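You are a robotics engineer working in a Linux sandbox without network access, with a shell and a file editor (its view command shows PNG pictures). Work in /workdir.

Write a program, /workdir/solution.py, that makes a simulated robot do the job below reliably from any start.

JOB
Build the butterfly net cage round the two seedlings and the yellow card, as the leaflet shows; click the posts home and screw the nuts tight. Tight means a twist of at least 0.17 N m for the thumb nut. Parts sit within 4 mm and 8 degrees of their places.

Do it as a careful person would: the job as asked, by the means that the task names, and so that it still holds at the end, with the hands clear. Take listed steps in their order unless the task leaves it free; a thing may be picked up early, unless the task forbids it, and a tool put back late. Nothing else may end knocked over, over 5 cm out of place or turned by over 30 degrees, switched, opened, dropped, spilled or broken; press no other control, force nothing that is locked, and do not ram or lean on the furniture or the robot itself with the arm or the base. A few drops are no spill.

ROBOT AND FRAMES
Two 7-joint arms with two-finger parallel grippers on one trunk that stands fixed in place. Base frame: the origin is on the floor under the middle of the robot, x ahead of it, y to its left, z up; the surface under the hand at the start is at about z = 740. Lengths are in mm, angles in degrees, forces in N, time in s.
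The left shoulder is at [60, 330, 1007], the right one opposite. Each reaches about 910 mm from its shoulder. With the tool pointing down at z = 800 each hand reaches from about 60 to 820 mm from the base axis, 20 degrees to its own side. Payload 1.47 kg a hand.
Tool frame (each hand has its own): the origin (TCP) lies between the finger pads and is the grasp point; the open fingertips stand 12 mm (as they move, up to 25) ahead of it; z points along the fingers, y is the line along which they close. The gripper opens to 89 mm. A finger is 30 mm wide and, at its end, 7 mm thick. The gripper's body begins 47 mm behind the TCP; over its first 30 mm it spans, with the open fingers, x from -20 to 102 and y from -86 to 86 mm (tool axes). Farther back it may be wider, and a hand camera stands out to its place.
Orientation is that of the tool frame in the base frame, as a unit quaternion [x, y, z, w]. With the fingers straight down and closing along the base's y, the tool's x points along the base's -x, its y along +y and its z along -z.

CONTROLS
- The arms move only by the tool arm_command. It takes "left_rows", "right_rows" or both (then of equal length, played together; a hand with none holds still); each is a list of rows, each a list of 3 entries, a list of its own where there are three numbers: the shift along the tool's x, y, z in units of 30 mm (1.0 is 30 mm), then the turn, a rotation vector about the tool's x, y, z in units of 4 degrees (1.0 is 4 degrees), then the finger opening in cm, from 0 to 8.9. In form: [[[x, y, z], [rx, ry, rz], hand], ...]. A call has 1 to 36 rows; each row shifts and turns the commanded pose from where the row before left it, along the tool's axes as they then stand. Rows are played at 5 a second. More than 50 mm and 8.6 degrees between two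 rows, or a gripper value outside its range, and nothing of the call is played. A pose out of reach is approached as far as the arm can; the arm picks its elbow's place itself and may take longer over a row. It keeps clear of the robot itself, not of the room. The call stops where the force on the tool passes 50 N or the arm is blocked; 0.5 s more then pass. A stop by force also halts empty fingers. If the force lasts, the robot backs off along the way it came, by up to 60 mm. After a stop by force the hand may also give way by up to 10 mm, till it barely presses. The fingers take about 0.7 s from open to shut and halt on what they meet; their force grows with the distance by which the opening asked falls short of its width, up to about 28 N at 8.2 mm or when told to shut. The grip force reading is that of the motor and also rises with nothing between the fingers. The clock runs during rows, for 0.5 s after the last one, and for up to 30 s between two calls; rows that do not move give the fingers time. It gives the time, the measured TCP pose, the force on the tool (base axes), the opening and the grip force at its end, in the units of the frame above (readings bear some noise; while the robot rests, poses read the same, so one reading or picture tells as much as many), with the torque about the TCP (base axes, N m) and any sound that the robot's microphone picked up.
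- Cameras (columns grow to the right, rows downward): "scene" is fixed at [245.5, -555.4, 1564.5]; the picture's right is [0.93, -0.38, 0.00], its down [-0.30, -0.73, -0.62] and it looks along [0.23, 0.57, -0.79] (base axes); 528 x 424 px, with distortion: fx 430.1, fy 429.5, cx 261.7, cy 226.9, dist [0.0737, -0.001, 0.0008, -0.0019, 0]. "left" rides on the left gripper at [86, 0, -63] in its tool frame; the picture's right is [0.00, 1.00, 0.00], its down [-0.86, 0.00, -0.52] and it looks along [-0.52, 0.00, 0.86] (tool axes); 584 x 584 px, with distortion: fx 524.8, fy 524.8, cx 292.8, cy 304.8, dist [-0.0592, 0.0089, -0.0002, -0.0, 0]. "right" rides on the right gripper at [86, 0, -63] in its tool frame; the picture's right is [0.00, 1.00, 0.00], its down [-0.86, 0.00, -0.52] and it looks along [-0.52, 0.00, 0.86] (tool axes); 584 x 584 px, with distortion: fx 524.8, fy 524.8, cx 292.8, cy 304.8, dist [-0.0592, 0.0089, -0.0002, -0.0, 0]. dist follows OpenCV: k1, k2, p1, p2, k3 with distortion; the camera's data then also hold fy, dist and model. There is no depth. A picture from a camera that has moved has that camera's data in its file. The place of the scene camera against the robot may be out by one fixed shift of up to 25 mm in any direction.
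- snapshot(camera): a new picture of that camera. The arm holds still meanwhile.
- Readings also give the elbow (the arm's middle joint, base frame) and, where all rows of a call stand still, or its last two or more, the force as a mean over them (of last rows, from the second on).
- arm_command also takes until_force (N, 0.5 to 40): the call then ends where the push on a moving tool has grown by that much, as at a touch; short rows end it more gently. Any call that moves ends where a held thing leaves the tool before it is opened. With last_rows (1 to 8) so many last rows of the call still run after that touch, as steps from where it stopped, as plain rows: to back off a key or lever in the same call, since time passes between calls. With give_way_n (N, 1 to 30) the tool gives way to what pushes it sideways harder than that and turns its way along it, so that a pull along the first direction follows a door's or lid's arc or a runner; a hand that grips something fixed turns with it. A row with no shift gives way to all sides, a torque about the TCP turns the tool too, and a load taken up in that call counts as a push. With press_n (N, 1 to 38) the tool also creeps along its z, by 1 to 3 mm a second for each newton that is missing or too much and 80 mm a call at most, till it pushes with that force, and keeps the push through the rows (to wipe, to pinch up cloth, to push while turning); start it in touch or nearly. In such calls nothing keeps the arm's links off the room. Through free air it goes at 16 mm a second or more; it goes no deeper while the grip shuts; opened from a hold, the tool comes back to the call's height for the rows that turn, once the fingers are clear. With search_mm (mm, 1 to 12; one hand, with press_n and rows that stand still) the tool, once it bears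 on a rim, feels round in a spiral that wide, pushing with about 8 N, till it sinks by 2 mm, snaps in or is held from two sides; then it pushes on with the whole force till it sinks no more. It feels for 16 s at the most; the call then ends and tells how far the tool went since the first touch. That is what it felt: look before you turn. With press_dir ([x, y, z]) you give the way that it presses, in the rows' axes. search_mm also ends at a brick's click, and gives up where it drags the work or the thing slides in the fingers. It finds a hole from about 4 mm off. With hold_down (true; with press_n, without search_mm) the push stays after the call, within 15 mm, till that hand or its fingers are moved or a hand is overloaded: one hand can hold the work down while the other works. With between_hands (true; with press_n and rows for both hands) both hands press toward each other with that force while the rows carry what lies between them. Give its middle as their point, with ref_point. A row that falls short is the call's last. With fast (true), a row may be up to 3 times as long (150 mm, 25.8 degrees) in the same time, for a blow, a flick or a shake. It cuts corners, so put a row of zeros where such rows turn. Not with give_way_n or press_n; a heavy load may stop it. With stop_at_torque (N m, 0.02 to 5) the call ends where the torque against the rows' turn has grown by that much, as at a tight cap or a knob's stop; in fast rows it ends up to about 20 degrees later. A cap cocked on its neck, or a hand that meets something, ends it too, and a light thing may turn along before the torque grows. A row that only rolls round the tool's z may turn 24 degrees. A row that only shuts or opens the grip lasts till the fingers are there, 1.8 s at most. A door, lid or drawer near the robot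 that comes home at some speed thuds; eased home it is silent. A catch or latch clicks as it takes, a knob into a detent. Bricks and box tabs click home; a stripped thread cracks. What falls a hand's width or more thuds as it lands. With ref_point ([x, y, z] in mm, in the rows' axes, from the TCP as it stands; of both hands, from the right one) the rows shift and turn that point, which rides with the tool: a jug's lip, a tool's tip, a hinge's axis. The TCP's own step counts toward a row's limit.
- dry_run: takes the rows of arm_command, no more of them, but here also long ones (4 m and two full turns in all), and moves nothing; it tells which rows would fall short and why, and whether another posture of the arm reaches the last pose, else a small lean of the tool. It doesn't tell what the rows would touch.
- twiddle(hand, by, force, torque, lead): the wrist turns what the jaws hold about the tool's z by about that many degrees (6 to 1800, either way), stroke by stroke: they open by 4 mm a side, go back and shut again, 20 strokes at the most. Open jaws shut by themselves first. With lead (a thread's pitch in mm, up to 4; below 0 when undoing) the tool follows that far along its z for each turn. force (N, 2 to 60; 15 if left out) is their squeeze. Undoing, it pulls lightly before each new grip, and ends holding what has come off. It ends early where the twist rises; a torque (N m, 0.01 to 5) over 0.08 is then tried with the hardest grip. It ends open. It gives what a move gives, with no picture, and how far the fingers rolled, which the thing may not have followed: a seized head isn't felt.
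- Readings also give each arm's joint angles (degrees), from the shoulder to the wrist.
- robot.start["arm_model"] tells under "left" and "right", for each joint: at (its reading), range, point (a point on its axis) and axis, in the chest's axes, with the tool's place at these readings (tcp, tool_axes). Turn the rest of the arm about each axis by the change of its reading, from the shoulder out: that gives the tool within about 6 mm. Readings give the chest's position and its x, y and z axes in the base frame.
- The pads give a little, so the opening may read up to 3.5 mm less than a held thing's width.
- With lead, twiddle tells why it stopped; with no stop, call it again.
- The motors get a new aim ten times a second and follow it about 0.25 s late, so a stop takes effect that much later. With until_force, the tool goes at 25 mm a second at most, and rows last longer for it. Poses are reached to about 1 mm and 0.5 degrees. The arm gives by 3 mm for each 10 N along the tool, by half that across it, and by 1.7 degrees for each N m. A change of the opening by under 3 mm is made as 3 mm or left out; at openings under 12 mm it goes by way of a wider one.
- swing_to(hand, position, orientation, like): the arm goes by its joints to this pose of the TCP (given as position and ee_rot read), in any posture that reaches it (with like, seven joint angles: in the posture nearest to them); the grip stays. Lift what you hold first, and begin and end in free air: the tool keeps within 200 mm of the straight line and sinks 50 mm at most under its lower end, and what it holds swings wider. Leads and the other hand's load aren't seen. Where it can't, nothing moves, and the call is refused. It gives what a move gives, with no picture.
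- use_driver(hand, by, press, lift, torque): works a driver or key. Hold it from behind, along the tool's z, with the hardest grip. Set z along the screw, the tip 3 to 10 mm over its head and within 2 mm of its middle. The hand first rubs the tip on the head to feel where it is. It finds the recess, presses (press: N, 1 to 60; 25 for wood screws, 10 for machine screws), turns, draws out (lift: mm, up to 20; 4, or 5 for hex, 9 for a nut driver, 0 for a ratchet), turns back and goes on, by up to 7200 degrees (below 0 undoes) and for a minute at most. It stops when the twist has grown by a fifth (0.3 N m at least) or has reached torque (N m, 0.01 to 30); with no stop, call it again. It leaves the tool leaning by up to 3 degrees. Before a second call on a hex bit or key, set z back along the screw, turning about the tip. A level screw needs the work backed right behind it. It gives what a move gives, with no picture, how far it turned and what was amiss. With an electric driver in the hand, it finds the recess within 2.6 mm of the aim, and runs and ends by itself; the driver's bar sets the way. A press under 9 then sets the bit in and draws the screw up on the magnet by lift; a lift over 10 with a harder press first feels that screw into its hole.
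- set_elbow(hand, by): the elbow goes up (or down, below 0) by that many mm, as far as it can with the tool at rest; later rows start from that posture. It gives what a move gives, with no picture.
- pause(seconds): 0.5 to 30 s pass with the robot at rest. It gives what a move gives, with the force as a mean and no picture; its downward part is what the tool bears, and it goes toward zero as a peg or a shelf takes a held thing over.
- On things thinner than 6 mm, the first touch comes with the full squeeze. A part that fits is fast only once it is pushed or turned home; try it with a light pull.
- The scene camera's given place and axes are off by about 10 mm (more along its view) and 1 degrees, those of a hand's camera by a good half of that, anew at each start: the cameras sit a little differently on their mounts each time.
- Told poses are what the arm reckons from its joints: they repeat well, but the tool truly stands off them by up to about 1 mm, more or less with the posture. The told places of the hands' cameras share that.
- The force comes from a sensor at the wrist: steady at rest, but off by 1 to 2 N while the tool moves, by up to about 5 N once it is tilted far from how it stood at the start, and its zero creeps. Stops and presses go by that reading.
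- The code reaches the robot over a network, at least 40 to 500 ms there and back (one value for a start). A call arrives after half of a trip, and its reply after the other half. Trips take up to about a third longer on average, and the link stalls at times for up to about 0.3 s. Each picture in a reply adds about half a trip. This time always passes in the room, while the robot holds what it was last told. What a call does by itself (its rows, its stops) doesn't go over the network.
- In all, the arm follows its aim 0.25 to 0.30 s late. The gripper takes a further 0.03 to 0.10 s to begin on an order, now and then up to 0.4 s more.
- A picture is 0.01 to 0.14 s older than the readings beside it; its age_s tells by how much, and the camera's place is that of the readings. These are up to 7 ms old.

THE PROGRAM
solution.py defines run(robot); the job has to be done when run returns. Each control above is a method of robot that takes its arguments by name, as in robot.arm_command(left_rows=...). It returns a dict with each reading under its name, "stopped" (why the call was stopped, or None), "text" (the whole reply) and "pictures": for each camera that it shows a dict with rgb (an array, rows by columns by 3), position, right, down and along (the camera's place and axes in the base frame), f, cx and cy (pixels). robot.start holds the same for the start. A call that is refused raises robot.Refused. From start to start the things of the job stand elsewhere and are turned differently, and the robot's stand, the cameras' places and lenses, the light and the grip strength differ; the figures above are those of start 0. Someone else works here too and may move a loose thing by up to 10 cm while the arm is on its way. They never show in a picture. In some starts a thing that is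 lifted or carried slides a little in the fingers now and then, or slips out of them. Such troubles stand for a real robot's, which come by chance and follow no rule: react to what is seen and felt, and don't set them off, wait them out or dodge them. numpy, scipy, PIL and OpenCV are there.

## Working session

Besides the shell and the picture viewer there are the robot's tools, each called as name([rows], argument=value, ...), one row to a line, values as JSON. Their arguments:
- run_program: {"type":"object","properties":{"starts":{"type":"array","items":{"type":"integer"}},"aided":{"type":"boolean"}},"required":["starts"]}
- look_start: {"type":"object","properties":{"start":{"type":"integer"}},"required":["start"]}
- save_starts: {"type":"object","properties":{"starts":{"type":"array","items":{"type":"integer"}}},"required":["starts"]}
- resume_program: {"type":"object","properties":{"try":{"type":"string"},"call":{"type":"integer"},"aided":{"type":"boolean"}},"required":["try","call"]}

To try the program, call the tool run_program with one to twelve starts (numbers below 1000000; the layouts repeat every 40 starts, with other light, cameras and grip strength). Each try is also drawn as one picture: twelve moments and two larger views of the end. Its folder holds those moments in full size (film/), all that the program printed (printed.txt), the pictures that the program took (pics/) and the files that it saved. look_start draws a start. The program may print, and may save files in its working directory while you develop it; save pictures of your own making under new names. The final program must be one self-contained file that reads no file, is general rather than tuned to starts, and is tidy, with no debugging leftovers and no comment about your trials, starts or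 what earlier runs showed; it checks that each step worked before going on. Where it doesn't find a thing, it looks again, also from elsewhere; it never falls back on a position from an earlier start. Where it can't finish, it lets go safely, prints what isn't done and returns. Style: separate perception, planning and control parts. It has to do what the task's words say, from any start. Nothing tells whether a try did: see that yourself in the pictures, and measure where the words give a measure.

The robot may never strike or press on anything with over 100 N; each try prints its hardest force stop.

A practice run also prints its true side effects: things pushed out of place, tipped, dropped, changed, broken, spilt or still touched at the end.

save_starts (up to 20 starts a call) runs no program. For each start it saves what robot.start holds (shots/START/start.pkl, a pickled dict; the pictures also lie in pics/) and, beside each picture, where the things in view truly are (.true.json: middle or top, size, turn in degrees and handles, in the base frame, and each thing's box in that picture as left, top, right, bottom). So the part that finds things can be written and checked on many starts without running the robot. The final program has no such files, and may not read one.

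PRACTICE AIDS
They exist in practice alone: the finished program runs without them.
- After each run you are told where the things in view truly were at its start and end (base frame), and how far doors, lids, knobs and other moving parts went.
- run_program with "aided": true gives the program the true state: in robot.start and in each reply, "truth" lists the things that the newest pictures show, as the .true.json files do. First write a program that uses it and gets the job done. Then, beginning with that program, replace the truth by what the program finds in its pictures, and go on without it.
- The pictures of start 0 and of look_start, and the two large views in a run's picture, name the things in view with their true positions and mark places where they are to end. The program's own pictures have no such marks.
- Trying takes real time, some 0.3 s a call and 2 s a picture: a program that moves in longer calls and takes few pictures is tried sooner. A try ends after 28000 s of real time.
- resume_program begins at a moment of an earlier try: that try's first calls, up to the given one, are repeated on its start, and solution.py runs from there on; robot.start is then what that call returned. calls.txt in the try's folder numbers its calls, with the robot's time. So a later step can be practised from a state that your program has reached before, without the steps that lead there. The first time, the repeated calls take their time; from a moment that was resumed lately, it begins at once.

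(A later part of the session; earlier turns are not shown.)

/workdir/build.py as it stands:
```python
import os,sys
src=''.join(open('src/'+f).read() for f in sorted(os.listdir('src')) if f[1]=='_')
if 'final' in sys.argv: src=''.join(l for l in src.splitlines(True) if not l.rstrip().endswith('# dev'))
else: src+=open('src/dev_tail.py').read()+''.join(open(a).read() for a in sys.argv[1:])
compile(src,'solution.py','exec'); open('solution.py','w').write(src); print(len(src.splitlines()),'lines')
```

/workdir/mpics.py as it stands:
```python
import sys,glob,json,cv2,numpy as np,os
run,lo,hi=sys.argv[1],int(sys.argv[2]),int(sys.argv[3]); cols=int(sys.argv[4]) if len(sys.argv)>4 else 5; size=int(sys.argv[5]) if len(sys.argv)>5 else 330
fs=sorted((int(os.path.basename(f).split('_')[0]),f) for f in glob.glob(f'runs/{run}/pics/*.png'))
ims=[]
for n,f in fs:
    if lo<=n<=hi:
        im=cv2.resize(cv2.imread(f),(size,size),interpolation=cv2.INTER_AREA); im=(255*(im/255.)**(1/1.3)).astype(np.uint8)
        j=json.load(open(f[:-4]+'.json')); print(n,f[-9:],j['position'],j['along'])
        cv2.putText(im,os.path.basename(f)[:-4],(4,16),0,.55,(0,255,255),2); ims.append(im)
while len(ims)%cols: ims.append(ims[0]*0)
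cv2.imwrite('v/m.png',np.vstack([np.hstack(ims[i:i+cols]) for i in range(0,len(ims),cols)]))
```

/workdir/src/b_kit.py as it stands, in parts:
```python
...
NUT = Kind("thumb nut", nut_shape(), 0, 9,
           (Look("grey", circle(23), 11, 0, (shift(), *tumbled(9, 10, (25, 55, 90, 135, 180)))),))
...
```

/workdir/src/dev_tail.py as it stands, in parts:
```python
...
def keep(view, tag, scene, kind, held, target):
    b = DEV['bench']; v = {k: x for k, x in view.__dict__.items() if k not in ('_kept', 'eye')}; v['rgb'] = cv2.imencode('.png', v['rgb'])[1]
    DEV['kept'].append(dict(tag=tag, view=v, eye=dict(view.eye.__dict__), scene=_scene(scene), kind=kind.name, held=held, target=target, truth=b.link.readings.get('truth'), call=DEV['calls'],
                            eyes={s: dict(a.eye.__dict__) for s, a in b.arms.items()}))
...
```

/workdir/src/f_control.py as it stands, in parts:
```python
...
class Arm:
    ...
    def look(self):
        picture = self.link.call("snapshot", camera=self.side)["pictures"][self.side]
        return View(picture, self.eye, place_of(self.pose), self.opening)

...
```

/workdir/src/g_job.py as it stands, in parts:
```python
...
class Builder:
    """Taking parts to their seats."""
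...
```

View /workdir/v/m.png

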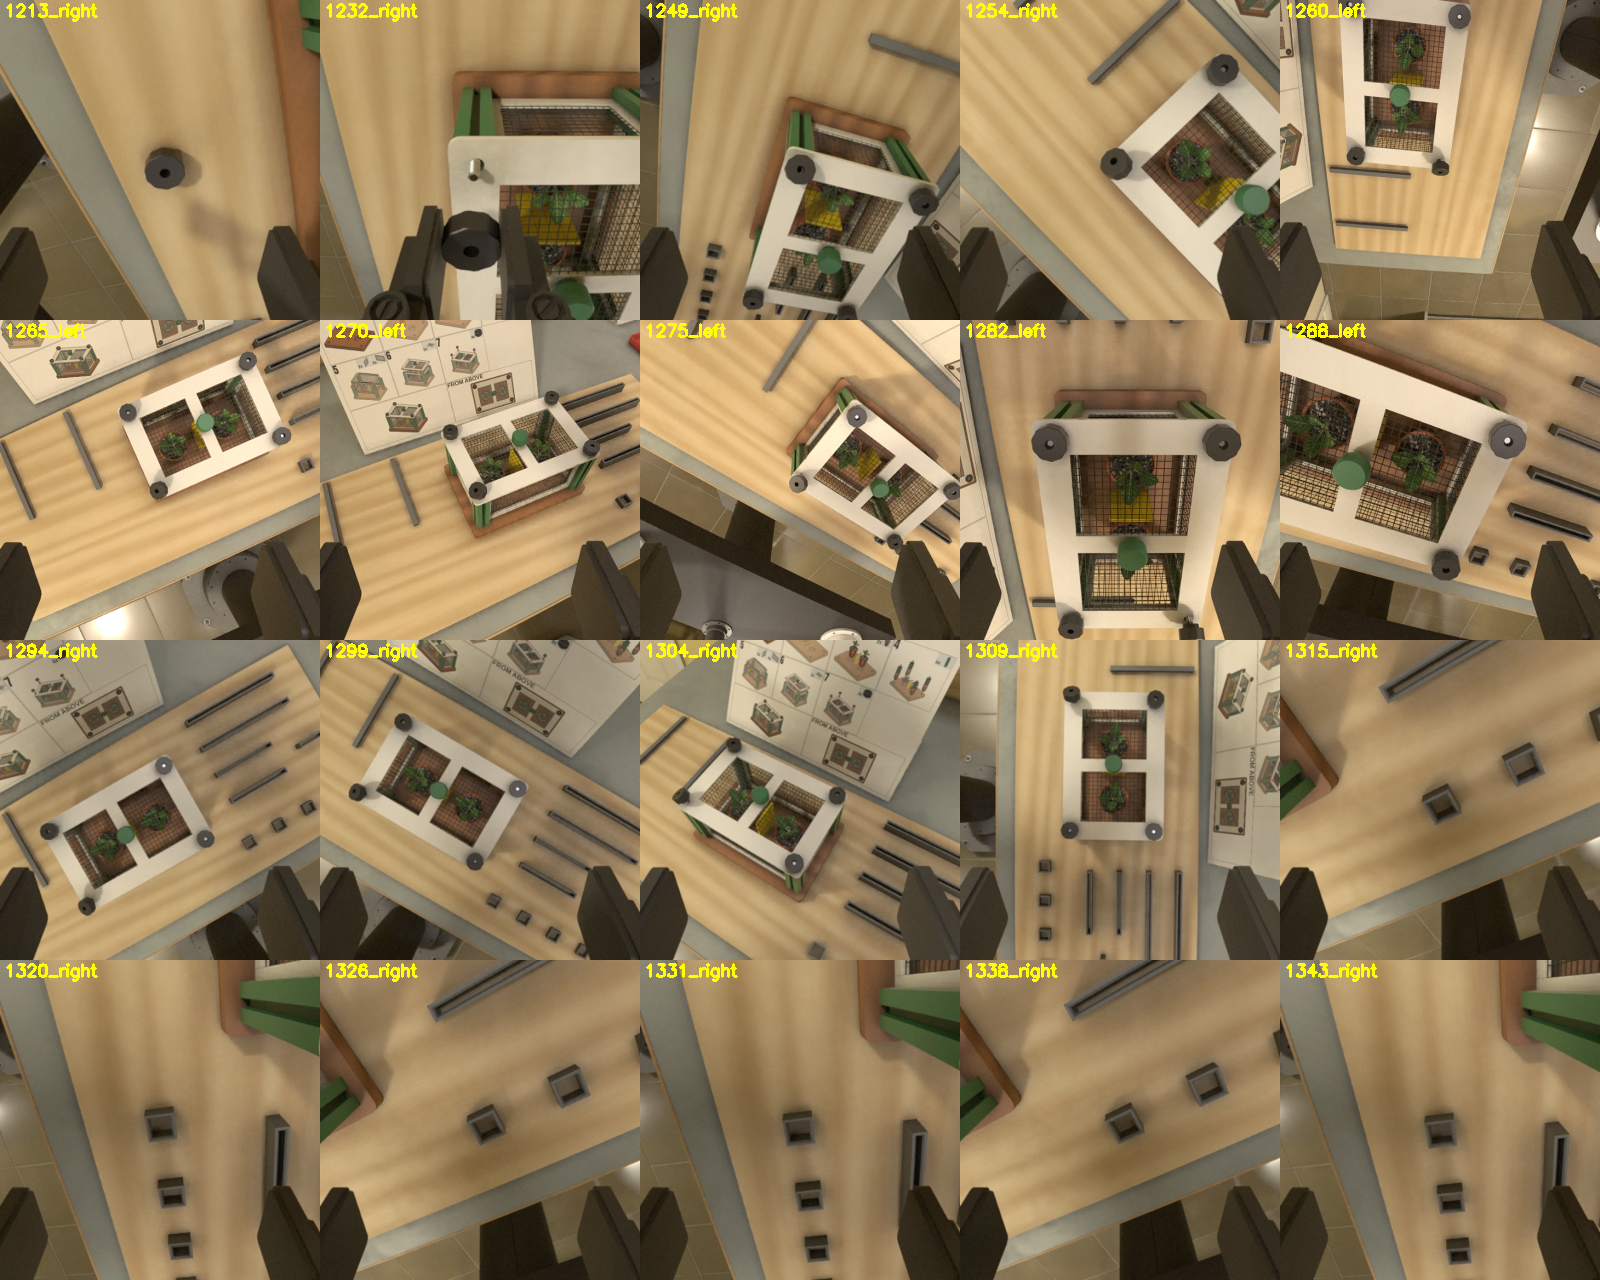

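```bash
cd /workdir && python3 - <<'E'
import cv2,numpy as np
ims=[]
for n,(x,y) in [('1232_right',(275,400)),('1249_right',(292,305)),('1254_right',(285,295)),('1260_left',(292,305)),('1265_left',(290,310)),('1270_left',(288,312)),('1275_left',(288,298)),('1282_left',(420,540)),('1294_right',(158,485)),('1304_right',(75,285))]:
    im=cv2.imread(f'runs/066_start409/pics/{n}.png'); r=110 if n[:4]=='1232' else 45
    im=cv2.copyMakeBorder(im,r,r,r,r,0)[y:y+2*r,x:x+2*r]
    im=cv2.resize((255*(im/255.)**(1/1.8)).astype(np.uint8),(320,320),interpolation=cv2.INTER_CUBIC); cv2.putText(im,n,(4,16),0,.55,(0,255,255),2); ims.append(im)
cv2.imwrite('v/m.png',np.vstack([np.hstack(ims[:5]),np.hstack(ims[5:])]))
E
awk '$1>1160 && $1<1185' runs/066_start409/calls.txt | tr '\n' '|'; cat src/d_nheld.py; grep -h -A12 "take thumb nut" runs/061*/log.txt | grep -E "lowered|searched|pressed|held|seated" | head -60
```

```text
1161 2000.8 s arm_command|1162 2001.1 s dry_run|1163 2002.1 s arm_command|1164 2005.2 s arm_command|1165 2006.4 s arm_command|1166 2006.7 s snapshot|1167 2008.4 s arm_command|1168 2010.1 s arm_command|1169 2011.4 s arm_command|1170 2012.6 s arm_command|1171 2013.8 s arm_command|1172 2015.0 s arm_command|1173 2016.2 s arm_command|1174 2018.1 s arm_command|1175 2022.8 s arm_command|1176 2024.2 s arm_command|1177 2024.5 s dry_run|1178 2024.8 s dry_run|1179 2026.0 s arm_command|1180 2028.6 s arm_command|1181 2029.8 s arm_command|1182 2031.5 s arm_command|1183 2031.7 s snapshot|1184 2032.2 s dry_run|

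def fit_held(kind, view, held, slack, pushed=False):
    """A part's pose in the tool's frame, and the fit.

    It may have slid down by up to slack, or swung. After a push on one of its ends, a swing is likely.
    """
    shape, pads = kind.held_shape or kind.shape, view.tool @ shift(z=tip_depth(view.opening) - 10)
    pads = shift(*place_of(pads)) @ turn(z=heading(pads[:3, 1]) - 90)

    def fitted(pose, slide=3):
        spread = [0.7, 0.3, slide, 0.3, 1.5, 2 if kind is ROOF else 0.3]
        fit = fit_shapes([(shape, pose)], [view], pads, spread, reaches=(10, 6, 4, 2))
        moved = fit.move @ pose @ inverse(view.tool @ held)
        doubt = min(0.012 * tilt_of(moved) ** 2, 0.02 if pushed else 0.25)
        doubt += 0.012 * abs(turn_of(moved)[2]) + 0.006 * distance(moved @ pads, pads)
        return fit.score - doubt, inverse(view.tool) @ fit.move @ pose, fit

    results = [fitted(view.tool @ held, 1)]
    if results[0][2].score < 0.8:
        results += [fitted(shift(z=-slide) @ view.tool @ held) for slide in np.arange(3, slack + 2, 4)]
        swung = [pads @ turn(y=y, z=z) @ inverse(pads) @ view.tool @ held
                 for y in range(-24, 25, 3) for z in (range(-9, 10, 3) if kind is ROOF else [0])]
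        for sunk in (0, slack / 2):
            slides = (grid(4, 0, sunk + 4, 1.0) - sunk * UP) @ pads[:3, :3].T
            results += [fitted(pose) for pose in likeliest(shape, [view], swung, slides, 4)]
    return max(results, key=lambda result: result[0] + 0.04 * (result is results[0]))[1:]


def fit_cage(view, scene, base, others=()):
    """Fit the base and its posts, or else the roof, near a guess; returns the base's pose and the fit."""
    cage = replace(scene, base=base).cage()
    firm = ([member for member in cage if member[0] is ROOF.shape]
            or [member for member in cage if member[0] in (BASE.shape, POST.shape)])
    around = [member for member in cage if all(member is not other for other in firm)]
    reach = np.clip(2000 / (view.camera[2, 3] - firm[-1][1][2, 3]), 8, 18)
    fit = fit_shapes(firm, [view], base, [3, 3, 0.7, 0, 0, 1.5], [*around, *scene.around_cage(), *others],
                     np.geomspace(reach, 2, 5))
    return fit.move @ base, fit


def search_cage(view, scene, within, others=()):
    """The best fit of the cage within some mm of where it was."""
    kind, seat = next((entry for entry in scene.built if entry[0] is ROOF), (BASE, shift()))
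    turned = [scene.base @ turn(z=by) @ seat for by in np.arange(-within / 4, within / 4 + 0.1, 1.5)]
    guesses = likeliest(kind.shape, [view], turned, grid(within, within, 0, 1.0 if within < 20 else 2.5), 3)
    results = [fit_cage(view, scene, guess @ inverse(seat), others) for guess in guesses]
    return max(results, key=lambda result: result[1].score)


def fit_seated(kind, seat, view, scene):
    """Fit a part that should sit at a seat; returns how far it is off, as a pose, and the fit."""
    pose = scene.base @ seat
    around = replace(scene, built=[entry for entry in scene.built if entry[1] is not seat]).things()
    spread = [1, 1, 2, 1, 1, 2 * bool(kind.period)]
    plays = {NUT: [shift(z=4)], CARD: [turned_about(9 * UP, (by, 0, 0), shift()) for by in (-6, -3, 3, 6)]}
    fits = [(fit_shapes([(kind.shape, guess)], [view], guess, spread, around), guess)
            for guess in (pose @ play for play in [shift(), *plays.get(kind, [])])]
    fit, guess = max(fits, key=lambda entry: entry[0].score)
    return inverse(pose) @ fit.move @ guess, fit
#620 t1034 held [0.59 0.52/19] [ 0.  0. -0.] [-0.  -0.1 -0. ] 24.80
#628 t1046 lowered 9.74 [0.3 0.3 0.4] [0.1 0.7 9.7]
#629 t1050    reply arm_command None stopped in row 2 (right hand): it sank and bears again, or is held from two sides; the commanded pose is now the measured one
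#629 t1050 searched 2.54 [-2.  -2.4  2.5]
#637 t1059 seated thumb nut [0.85 0.69/38] [-1.5 -0.1  5.2] [ 0.1 -0.3 -0. ]
#800 t1399 held [0.72 0.56/22] [-2.   0.  -2.3] [-0.  -0.1 -0. ] 24.50
#808 t1410 lowered 9.19 [0.  0.9 1. ] [ 1.  -0.2  9.2]
#809 t1416    reply arm_command None stopped in row 2 (right hand): it sank and bears again, or is held from two sides; the commanded pose is now the measured one
#809 t1416 searched 0.49 [-1.7  0.4  0.5]
#817 t1425 seated thumb nut [0.89 0.77/39] [-0.5  0.2  4.2] [-0.3 -0.1 -0. ]
#954 t1699 held [0.80 0.72/26] [-1.1 -0.  -1.5] [-0.  -0.1  0. ] 24.80
#963 t1713 held [0.80 0.72/26] [-1.1 -0.  -1.6] [-0.  -0.1  0. ] 24.80
#971 t1724 lowered 8.64 [0.5 0.5 0.5] [-0.2  0.1  8.6]
#972 t1727    reply arm_command None stopped in row 2 (right hand): it sank and bears again, or is held from two sides; the commanded pose is now the measured one
#972 t1727 searched -1.56 [-0.3  2.3 -1.6]
#980 t1736 seated thumb nut [0.98 0.89/44] [-0.5  0.3  4.8] [-0.1 -0.3  0. ]
#1122 t2023 held [0.66 0.57/17] [-0.   0.1 -0.4] [ 0.  -0.4 -0. ] 24.00
#1130 t2034 lowered 9.19 [0.4 1.4 0.9] [0.  0.2 9.2]
#1131 t2038    reply arm_command None stopped in row 2 (left hand): it sank and bears again, or is held from two sides; the commanded pose is now the measured one
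#1131 t2038 searched 3.89 [-0.9  0.6  3.9]
#1132 t2041 pressed 3.79 [-0.7  1.4  5.7]
#1140 t2050 seated thumb nut [0.96 0.89/43] [0.4 0.3 1.7] [-0.1  0.1  0. ]
#229 t420 held [0.78 0.59/25] [ 0.8 -0.   0. ] [ 0.  0. -0.] 23.20
#234 t429 lowered 5.45 [-0.6  0.8  3.3] [-0.2  0.3  5.4]
#264 t475 held [1.00 0.86/24] [-0.   1.4  0.2] [ 1. -0. -0.] 22.10
#276 t498 lowered 1.00 [0.4 0.  1. ] [0.  1.4 1. ]
#662 t1251 held [0.58 0.47/18] [-0.2  0.   0.4] [0.  0.2 0. ] 24.90
#666 t1260 lowered 9.98 [0.4 0.8 0.3] [ 0.4 -0.2 10. ]
#667 t1269    reply arm_command None stopped in row 2 (left hand): it sank and bears again, or is held from two sides; the commanded pose is now the measured one
#667 t1269 searched 2.38 [-2.   5.   2.4]
#675 t1279 seated thumb nut [0.99 0.92/44] [0.6 1.5 2.9] [-0.3  0.3  0. ]
#792 t1571 held [0.73 0.59/20] [-0.1 -0.  -0. ] [-0.  -0.1 -0. ] 23.20
#797 t1581 lowered 9.25 [-0.9 -0.3  0.5] [0.  0.3 9.2]
#798 t1586    reply arm_command None stopped in row 2 (right hand): it sank and bears again, or is held from two sides; the commanded pose is now the measured one
#798 t1586 searched 2.25 [-2.6 -2.2  2.2]
#806 t1596 seated thumb nut [0.87 0.71/38] [-0.4  1.3  2.3] [-0.4 -0.2  0. ]
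#919 t1872 held [0.85 0.67/23] [-0.2  0.1  0. ] [ 0.  -0.3 -0. ] 23.20
#922 t1879 lowered 3.84 [0.3 0.4 0.5] [-0.8  0.5  3.8]
#923 t1882 pressed 3.84 [-0.8  1.   6.1]
#931 t1893 seated thumb nut [0.97 0.87/42] [0.2 1.  4.1] [-0.2  0.3 -0. ]
#1057 t2182 held [0.74 0.48/19] [ 0.1 -0.  -0.3] [-0.  -0.2 -0. ] 24.10
#1060 t2189 lowered 8.98 [1.  0.5 0.3] [0.4 0.1 9. ]
#1061 t2207 searched -1.92 [-3.4  3.6 -1.9]
#1069 t2217 seated thumb nut [0.59 0.52/22] [0.4 0.3 4.3] [0.  0.1 0. ]
#238 t340 held [0.90 0.70/24] [-0.1 -0.   0.1] [-0.   0.1 -0. ] 23.50
#246 t350 lowered 0.53 [0.2 1.4 2.2] [ 0.9 -0.1  0.5]
#272 t387 held [0.88 0.54/22] [-2.1 -0.  -0. ] [-0.   0.2 -0. ] 23.20
#280 t398 lowered 0.29 [-1.2 -1.1 -2.3] [-0.7  0.5  0.3]
#306 t434 held [0.96 0.79/25] [ 0.  -0.1  0.1] [ 0.  -0.1  0. ] 22.00
#322 t456 lowered 1.02 [-0.7  0.2  0.9] [0.  1.1 1. ]
#679 t993 held [0.67 0.54/22] [-0.1  0.1  0.1] [ 0.   0.2 -0. ] 24.90
#684 t1000 lowered 10.35 [-0.9  0.1  0.4] [-0.1 -0.1 10.3]
#685 t1004    reply arm_command None stopped in row 2 (left hand): it sank and bears again, or is held from two sides; the commanded pose is now the measured one
#685 t1004 searched 3.45 [-2.8  1.4  3.4]
#686 t1006 pressed 3.45 [-1.   0.3  6.1]
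#694 t1014 seated thumb nut [0.91 0.76/41] [1.3 0.3 2.9] [-0.1  0.2  0. ]
#829 t1272 held [0.72 0.56/23] [ 0.  -0.1 -0.2] [-0.  -0.1  0. ] 24.90
#837 t1282 lowered 8.12 [-0.8  0.8 -0.1] [-0.2 -0.4  8.1]
#838 t1299 searched 0.82 [ 0.6 -3.6  0.8]
#846 t1307 seated thumb nut [0.88 0.80/38] [-0.5  0.5  3.2] [-0.3 -0.2  0. ]
```

View /workdir/v/m.png

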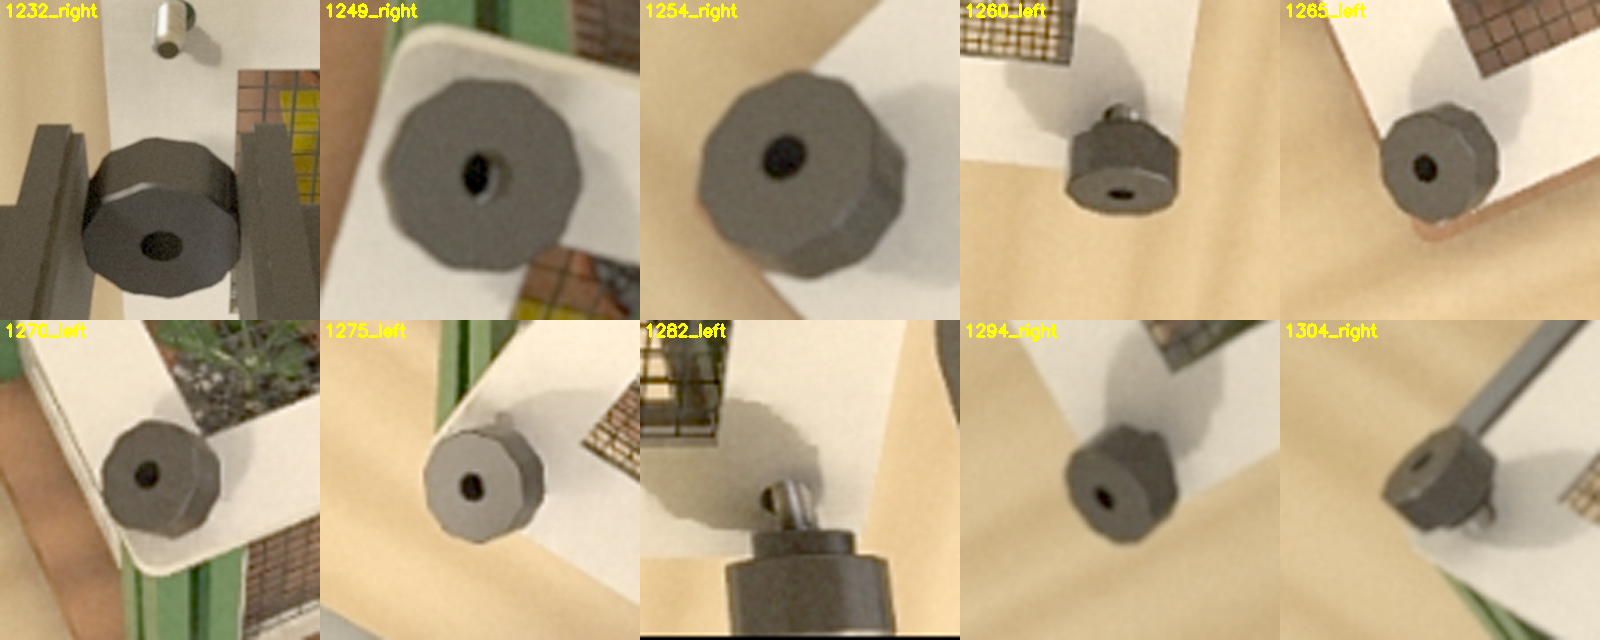

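```bash
cd /workdir && grep -l "nut has not stayed" runs/*/printed.txt; grep snapshot runs/066_start401/calls.txt | awk '$2>640{printf "%s@%s ", $1,$2}'; echo; ls runs/066_start401/pics | grep png | tail -42 | tr '\n' ' '; python3 mpics.py 066_start401 555 900 6 290
```

```text
runs/066_start409/printed.txt
445@652.0 464@680.0 469@686.0 474@690.5 479@696.9 496@746.9 501@752.6 506@757.0 511@763.5 517@778.2 522@786.4 528@799.7 533@807.8 555@853.2 560@861.3 565@870.4 570@876.1 575@880.5 580@886.8 586@901.6 591@909.8 610@950.0 615@957.3 626@987.6 631@993.3 636@997.6 641@1004.1 656@1049.7 661@1055.5 666@1060.0 671@1066.5 687@1111.7 692@1117.5 697@1122.1 702@1128.4 718@1174.0 723@1179.9 728@1184.2 733@1190.6 750@1240.0 755@1245.8 760@1250.2 765@1256.8 
510_right.png 515_right.png 520_right.png 525_right.png 544_right.png 549_right.png 554_right.png 559_right.png 565_right.png 571_right.png 577_right.png 582_right.png 605_right.png 610_right.png 615_right.png 621_right.png 626_right.png 631_right.png 637_right.png 642_right.png 662_left.png 667_left.png 679_right.png 684_right.png 689_right.png 694_right.png 710_right.png 715_right.png 720_right.png 725_right.png 742_right.png 747_right.png 752_right.png 757_right.png 774_right.png 779_right.png 784_right.png 789_right.png 807_right.png 812_right.png 817_right.png 822_right.png 559 right.png [672.2, 18.7, 1152.1] [-0.033, -0.2744, -0.961]
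565 right.png [767.3, -147.1, 1032.4] [-0.3802, 0.2304, -0.8957]
571 right.png [682.7, 31.8, 1033.6] [-0.0879, -0.4298, -0.8986]
577 right.png [768.2, -146.8, 1031.6] [-0.3817, 0.2267, -0.8961]
582 right.png [683.1, 31.5, 1033.0] [-0.0877, -0.4318, -0.8977]
605 right.png [767.1, -146.3, 1033.7] [-0.3725, 0.2248, -0.9004]
610 right.png [682.7, 32.8, 1031.3] [-0.0862, -0.4344, -0.8966]
615 right.png [746.6, -146.0, 1153.7] [-0.214, 0.1674, -0.9624]
621 right.png [655.8, -84.9, 1164.8] [-0.0002, -0.0053, -1.0]
626 right.png [479.3, -156.5, 1113.7] [0.4454, 0.1765, -0.8778]
631 right.png [672.7, 16.4, 1151.7] [-0.0379, -0.2749, -0.9607]
637 right.png [772.4, -139.9, 1033.4] [-0.3767, 0.2244, -0.8988]
642 right.png [687.0, 38.6, 1033.4] [-0.0832, -0.4308, -0.8986]
662 _left.png [669.9, -78.9, 1070.7] [0.001, 0.004, -1.0]
667 _left.png [747.3, -82.3, 1059.2] [-0.2756, 0.0158, -0.9611]
679 right.png [753.5, -139.7, 1151.0] [-0.2232, 0.1651, -0.9607]
684 right.png [661.4, -78.4, 1165.2] [-0.0016, 0.0026, -1.0]
689 right.png [484.2, -150.9, 1113.7] [0.4443, 0.1797, -0.8777]
694 right.png [676.8, 24.4, 1152.1] [-0.0365, -0.2739, -0.9611]
710 right.png [732.6, -117.7, 1151.3] [-0.2282, 0.1596, -0.9604]
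715 right.png [638.7, -59.4, 1166.0] [-0.0022, -0.0005, -1.0]
720 right.png [465.0, -139.7, 1113.1] [0.4436, 0.2029, -0.8729]
725 right.png [650.7, 43.4, 1151.0] [-0.0269, -0.278, -0.9602]
742 right.png [737.9, -108.1, 1151.3] [-0.2263, 0.1561, -0.9615]
747 right.png [644.2, -51.1, 1164.6] [-0.0075, 0.0009, -1.0]
752 right.png [471.2, -132.3, 1113.7] [0.4334, 0.2108, -0.8762]
757 right.png [654.2, 50.8, 1152.9] [-0.0214, -0.2757, -0.961]
774 right.png [737.3, -107.9, 1150.1] [-0.2279, 0.1549, -0.9613]
779 right.png [643.3, -50.3, 1165.5] [-0.0023, 0.0002, -1.0]
784 right.png [471.4, -131.6, 1113.4] [0.4323, 0.2056, -0.8779]
789 right.png [653.6, 51.2, 1152.4] [-0.0184, -0.2725, -0.962]
807 right.png [732.4, -116.9, 1151.5] [-0.2271, 0.1591, -0.9607]
812 right.png [637.8, -58.0, 1166.0] [0.0005, -0.0011, -1.0]
817 right.png [464.9, -139.0, 1112.9] [0.4359, 0.2072, -0.8759]
822 right.png [651.0, 44.6, 1151.9] [-0.024, -0.2792, -0.96]
```

View /workdir/v/m.png

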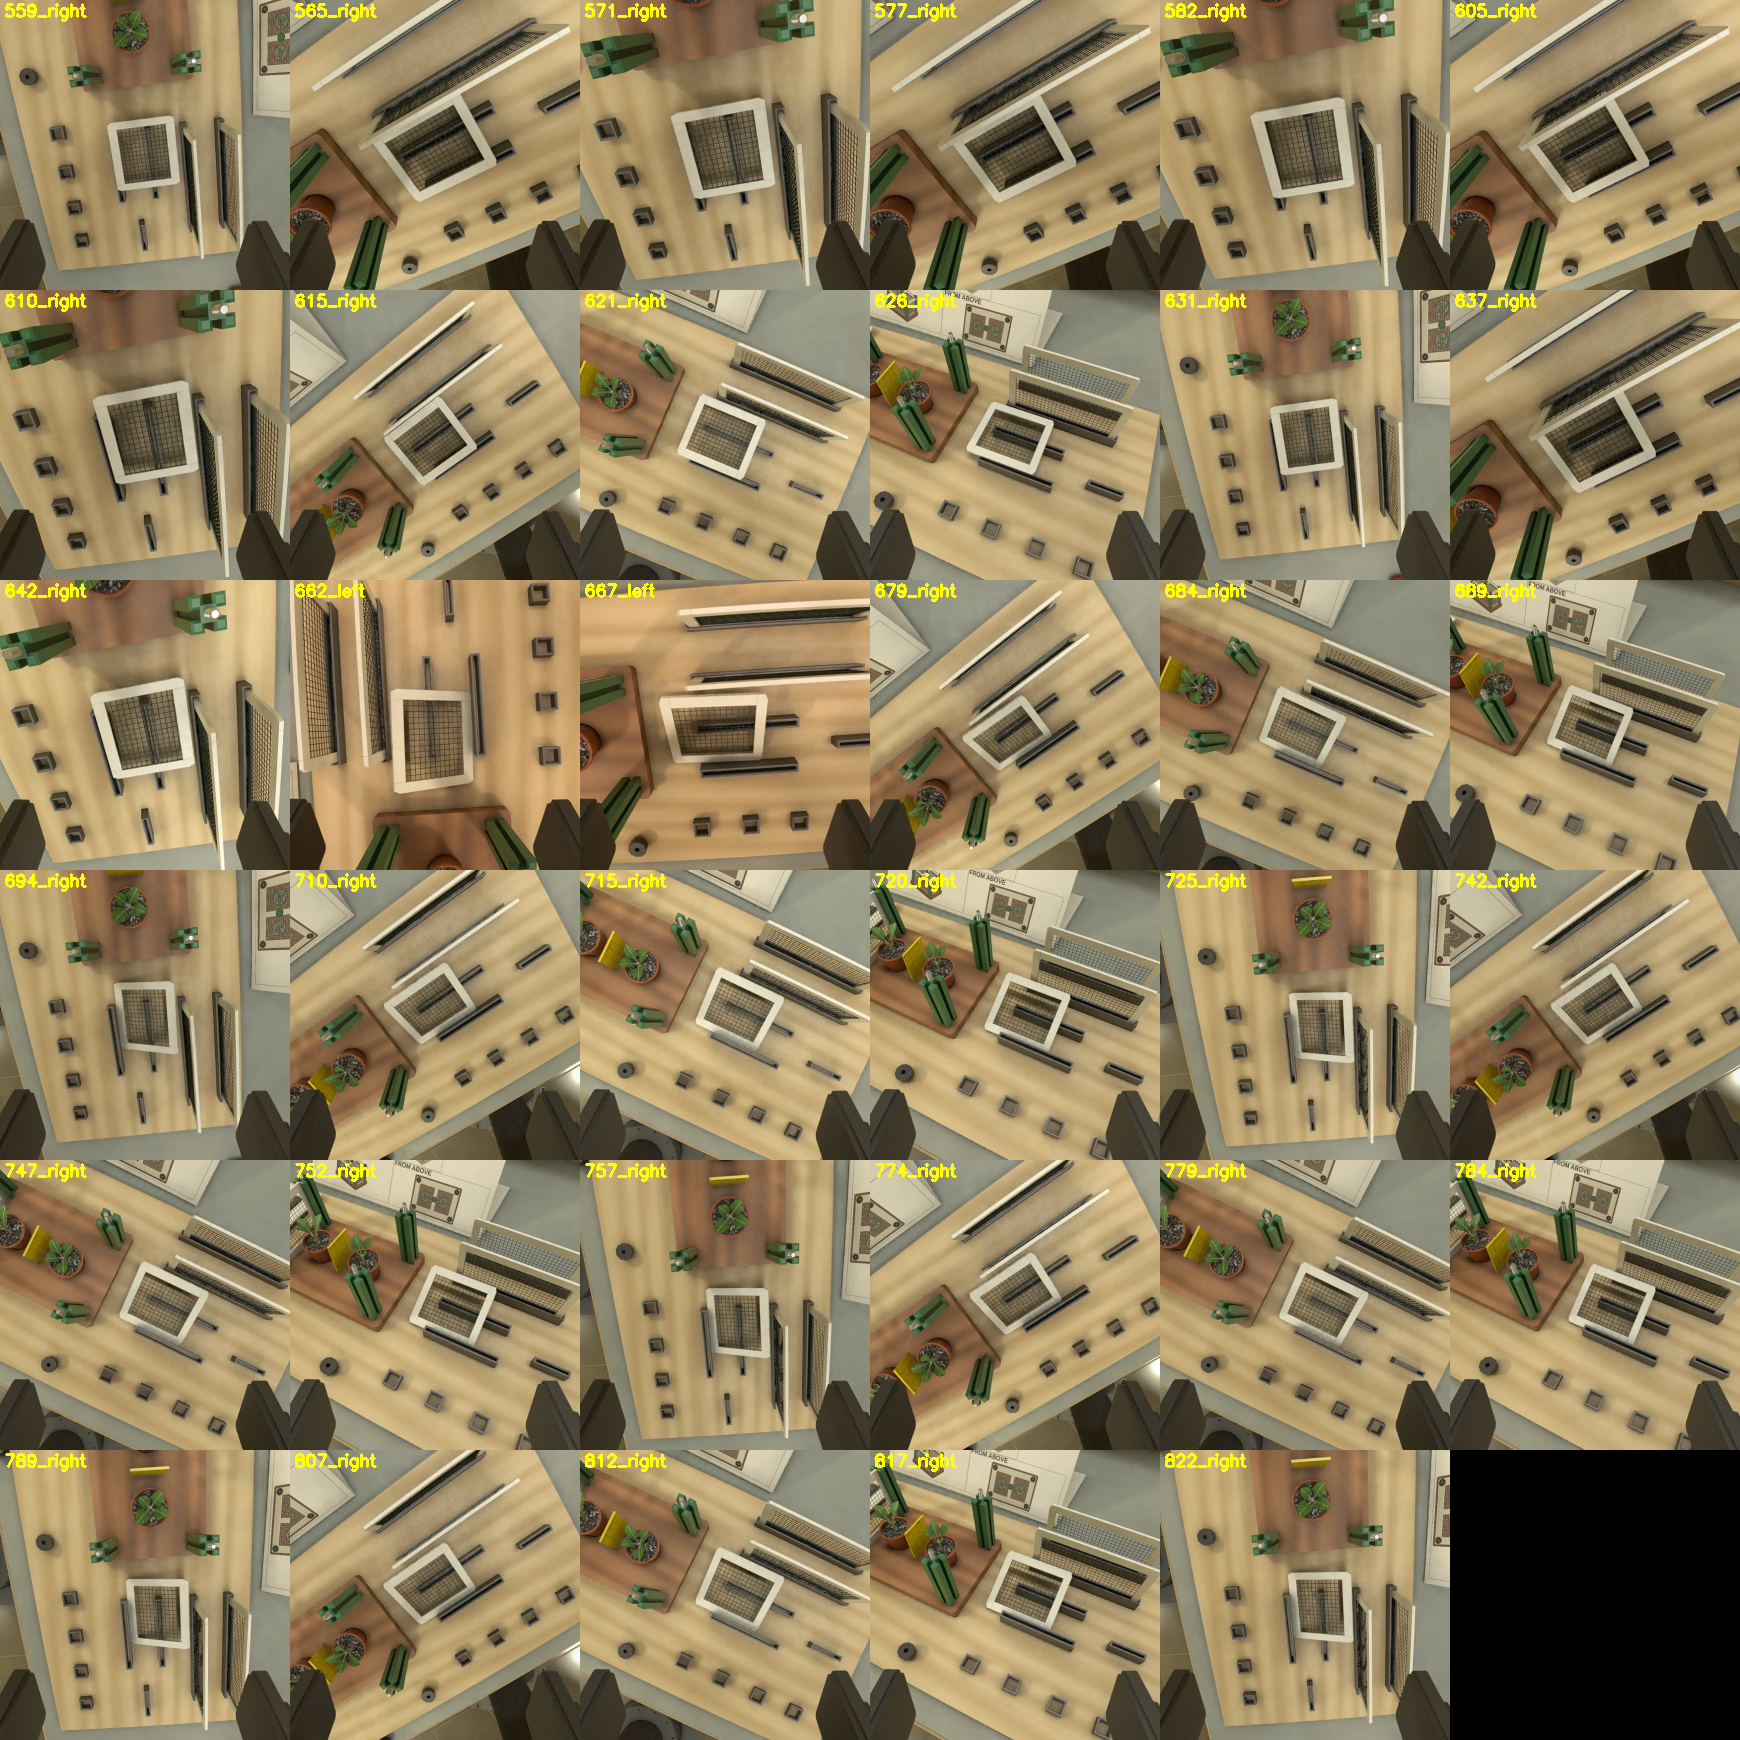

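```bash
cd /workdir && cat > x_state.py <<'E'

def _build(self):
    keep(self.bench.arms['left'].look(), "state", self.scene, NUT, None, None)
    return []
Builder.build = _build
Builder.retighten = lambda self: None
E
python3 build.py x_state.py; awk '$1>425 && $1<500' runs/066_start401/calls.txt | grep -v dry| tr '\n' '|'; cat x_drop.py
```

```text
2611 lines
426 619.0 s arm_command|427 620.1 s arm_command|428 621.2 s arm_command|429 624.7 s arm_command|430 629.4 s arm_command|431 630.7 s arm_command|434 632.1 s arm_command|435 634.8 s arm_command|436 635.9 s arm_command|437 637.6 s arm_command|438 637.8 s snapshot|439 643.9 s arm_command|443 650.7 s arm_command|444 651.8 s arm_command|445 652.0 s snapshot|447 654.5 s arm_command|449 657.5 s arm_command|450 658.6 s arm_command|451 661.5 s arm_command|452 662.6 s arm_command|453 663.7 s arm_command|454 665.0 s arm_command|456 666.4 s arm_command|457 667.9 s arm_command|458 669.2 s arm_command|461 677.0 s arm_command|462 678.1 s arm_command|463 679.9 s arm_command|464 680.0 s snapshot|467 684.5 s arm_command|468 685.9 s arm_command|469 686.0 s snapshot|472 689.3 s arm_command|473 690.4 s arm_command|474 690.5 s snapshot|477 695.6 s arm_command|478 696.7 s arm_command|479 696.9 s snapshot|480 705.6 s arm_command|481 707.7 s swing_to|483 714.7 s arm_command|485 723.0 s arm_command|486 724.0 s arm_command|487 725.2 s arm_command|488 727.7 s arm_command|489 729.4 s arm_command|490 730.3 s arm_command|491 738.3 s arm_command|494 744.8 s arm_command|495 746.7 s arm_command|496 746.9 s snapshot|499 751.3 s arm_command|def run(robot):
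    bench = Bench(robot); start_dev(bench)
    try:
        bench.survey(); b = Builder(bench); S = bench.scene
        print(S.board.round(), place_of(S.base))
        kind = LONG_PANEL
        move = b.choose(moves(S, b.loose(kind), shift(0, 0, 30), 25)); b.take(move); arm = b.arm
        spot = shift(560, -490, 745)
        goal = min((spot @ turn(z=z) @ turn(x=x) @ inverse(b.held) for z in (0, 180) for x in (-25, 25)), key=lambda p: (not in_reach(arm.side, p), p[1, 3]))
        bench.go_to(arm, goal); arm.set_fingers(80); b.hold(None)
        bench.travel(arm, shift(z=150) @ goal)
        v = bench.any_look_at(place_of(spot) - [0, 50, 0], 330, arm)
        keep(v, 'flat', S, kind, None, spot)
        print([t for t in bench.link.readings['truth'] if 'long' in t['name']])
    except Exception:
        print(traceback.format_exc()[-700:])
    pickle.dump(DEV['kept'], open('kept.pkl', 'wb'))
```

run_program(starts=[401,409], aided=true)

```text
start 401: the program ran to its end; ended at 114 s after 86 calls; force stops 0; side effects: none; picture: runs/067_start401/film.png
truly, at the start (base frame, mm): yellow pest card middle [639.0, -235.0, 789.0], turned -90.0 degrees; cauliflower seedling middle [589.0, 320.0, 794.0], turned -90.0 degrees; cauliflower seedling middle [589.0, 410.0, 794.0], turned -50.0 degrees; long net panel middle [779.0, -140.0, 799.0], turned -90.0 degrees; long net panel middle [724.0, -140.0, 799.0], turned -90.0 degrees; short net panel middle [669.0, -105.0, 799.0], turned -90.0 degrees; short net panel middle [614.0, -105.0, 799.0], turned -90.0 degrees; net roof middle [729.0, 405.0, 771.0], turned -90.0 degrees; corner post middle [529.0, -40.0, 814.0], turned -90.0 degrees; corner post middle [529.0, -105.0, 814.0], turned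 -90.0 degrees; corner post middle [529.0, -170.0, 814.0], turned -90.0 degrees; corner post middle [529.0, -235.0, 814.0], turned -90.0 degrees; thumb nut middle [513.0, 444.0, 757.0], turned -8.0 degrees; thumb nut middle [459.0, 513.0, 750.0], turned 51.0 degrees; thumb nut middle [592.0, 499.0, 757.0], turned 8.0 degrees; thumb nut middle [456.0, 188.0, 747.0], turned -133.0 degrees
truly, at the end (base frame, mm): yellow pest card middle [639.0, -235.0, 789.0], turned -90.0 degrees; cauliflower seedling middle [589.0, 320.0, 794.0], turned -90.0 degrees; cauliflower seedling middle [589.0, 410.0, 794.0], turned -50.0 degrees; long net panel middle [779.0, -140.0, 799.0], turned -90.0 degrees; long net panel middle [724.0, -140.0, 799.0], turned -90.0 degrees; short net panel middle [669.0, -105.0, 799.0], turned -90.0 degrees; short net panel middle [614.0, -105.0, 799.0], turned -90.0 degrees; net roof middle [729.0, 405.0, 771.0], turned -90.0 degrees; corner post middle [529.0, -40.0, 814.0], turned -90.0 degrees; corner post middle [529.0, -105.0, 814.0], turned -90.0 degrees; corner post middle [529.0, -170.0, 814.0], turned -90.0 degrees; corner post middle [529.0, -235.0, 814.0], turned -90.0 degrees; thumb nut middle [513.0, 444.0, 757.0], turned -8.0 degrees; thumb nut middle [459.0, 513.0, 750.0], turned 51.0 degrees; thumb nut middle [592.0, 499.0, 757.0], turned 8.0 degrees; thumb nut middle [456.0, 188.0, 747.0], turned -133.0 degrees
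Not done: 1 x yellow card, 2 x seedling, 4 x corner post, 2 x short panel, 2 x long panel, 1 x roof, 4 x thumb nut.

start 409: the program ran to its end; ended at 118 s after 86 calls; force stops 0; side effects: none; picture: runs/067_start409/film.png
truly, at the start (base frame, mm): yellow pest card middle [539.0, -335.0, 789.0], turned -90.0 degrees; cauliflower seedling middle [445.0, 63.0, 794.0], turned 90.0 degrees; cauliflower seedling middle [459.0, 263.0, 794.0], turned 46.0 degrees; long net panel middle [679.0, -240.0, 799.0], turned -90.0 degrees; long net panel middle [624.0, -240.0, 799.0], turned -90.0 degrees; short net panel middle [569.0, -205.0, 799.0], turned -90.0 degrees; short net panel middle [514.0, -205.0, 799.0], turned -90.0 degrees; net roof middle [629.0, 305.0, 771.0], turned -90.0 degrees; corner post middle [429.0, -140.0, 814.0], turned -90.0 degrees; corner post middle [429.0, -205.0, 814.0], turned -90.0 degrees; corner post middle [429.0, -270.0, 814.0], turned -90.0 degrees; corner post middle [429.0, -335.0, 814.0], turned -90.0 degrees; thumb nut middle [688.0, 89.0, 757.0], turned -135.0 degrees; thumb nut middle [412.0, 331.0, 757.0], turned 28.0 degrees; thumb nut middle [345.0, 57.0, 752.0], turned -95.0 degrees; thumb nut middle [436.0, 446.0, 757.0], turned -23.0 degrees
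truly, at the end (base frame, mm): yellow pest card middle [539.0, -335.0, 789.0], turned -90.0 degrees; cauliflower seedling middle [445.0, 63.0, 794.0], turned 90.0 degrees; cauliflower seedling middle [459.0, 263.0, 794.0], turned 46.0 degrees; long net panel middle [679.0, -240.0, 799.0], turned -90.0 degrees; long net panel middle [624.0, -240.0, 799.0], turned -90.0 degrees; short net panel middle [569.0, -205.0, 799.0], turned -90.0 degrees; short net panel middle [514.0, -205.0, 799.0], turned -90.0 degrees; net roof middle [629.0, 305.0, 771.0], turned -90.0 degrees; corner post middle [429.0, -205.0, 814.0], turned -90.0 degrees; corner post middle [429.0, -270.0, 814.0], turned -90.0 degrees; corner post middle [429.0, -335.0, 814.0], turned -90.0 degrees; thumb nut middle [688.0, 89.0, 757.0], turned -135.0 degrees; thumb nut middle [412.0, 331.0, 757.0], turned 28.0 degrees; thumb nut middle [436.0, 446.0, 757.0], turned -23.0 degrees
Not done: 1 x yellow card, 2 x seedling, 4 x corner post, 2 x short panel, 2 x long panel, 1 x roof, 4 x thumb nut.
```

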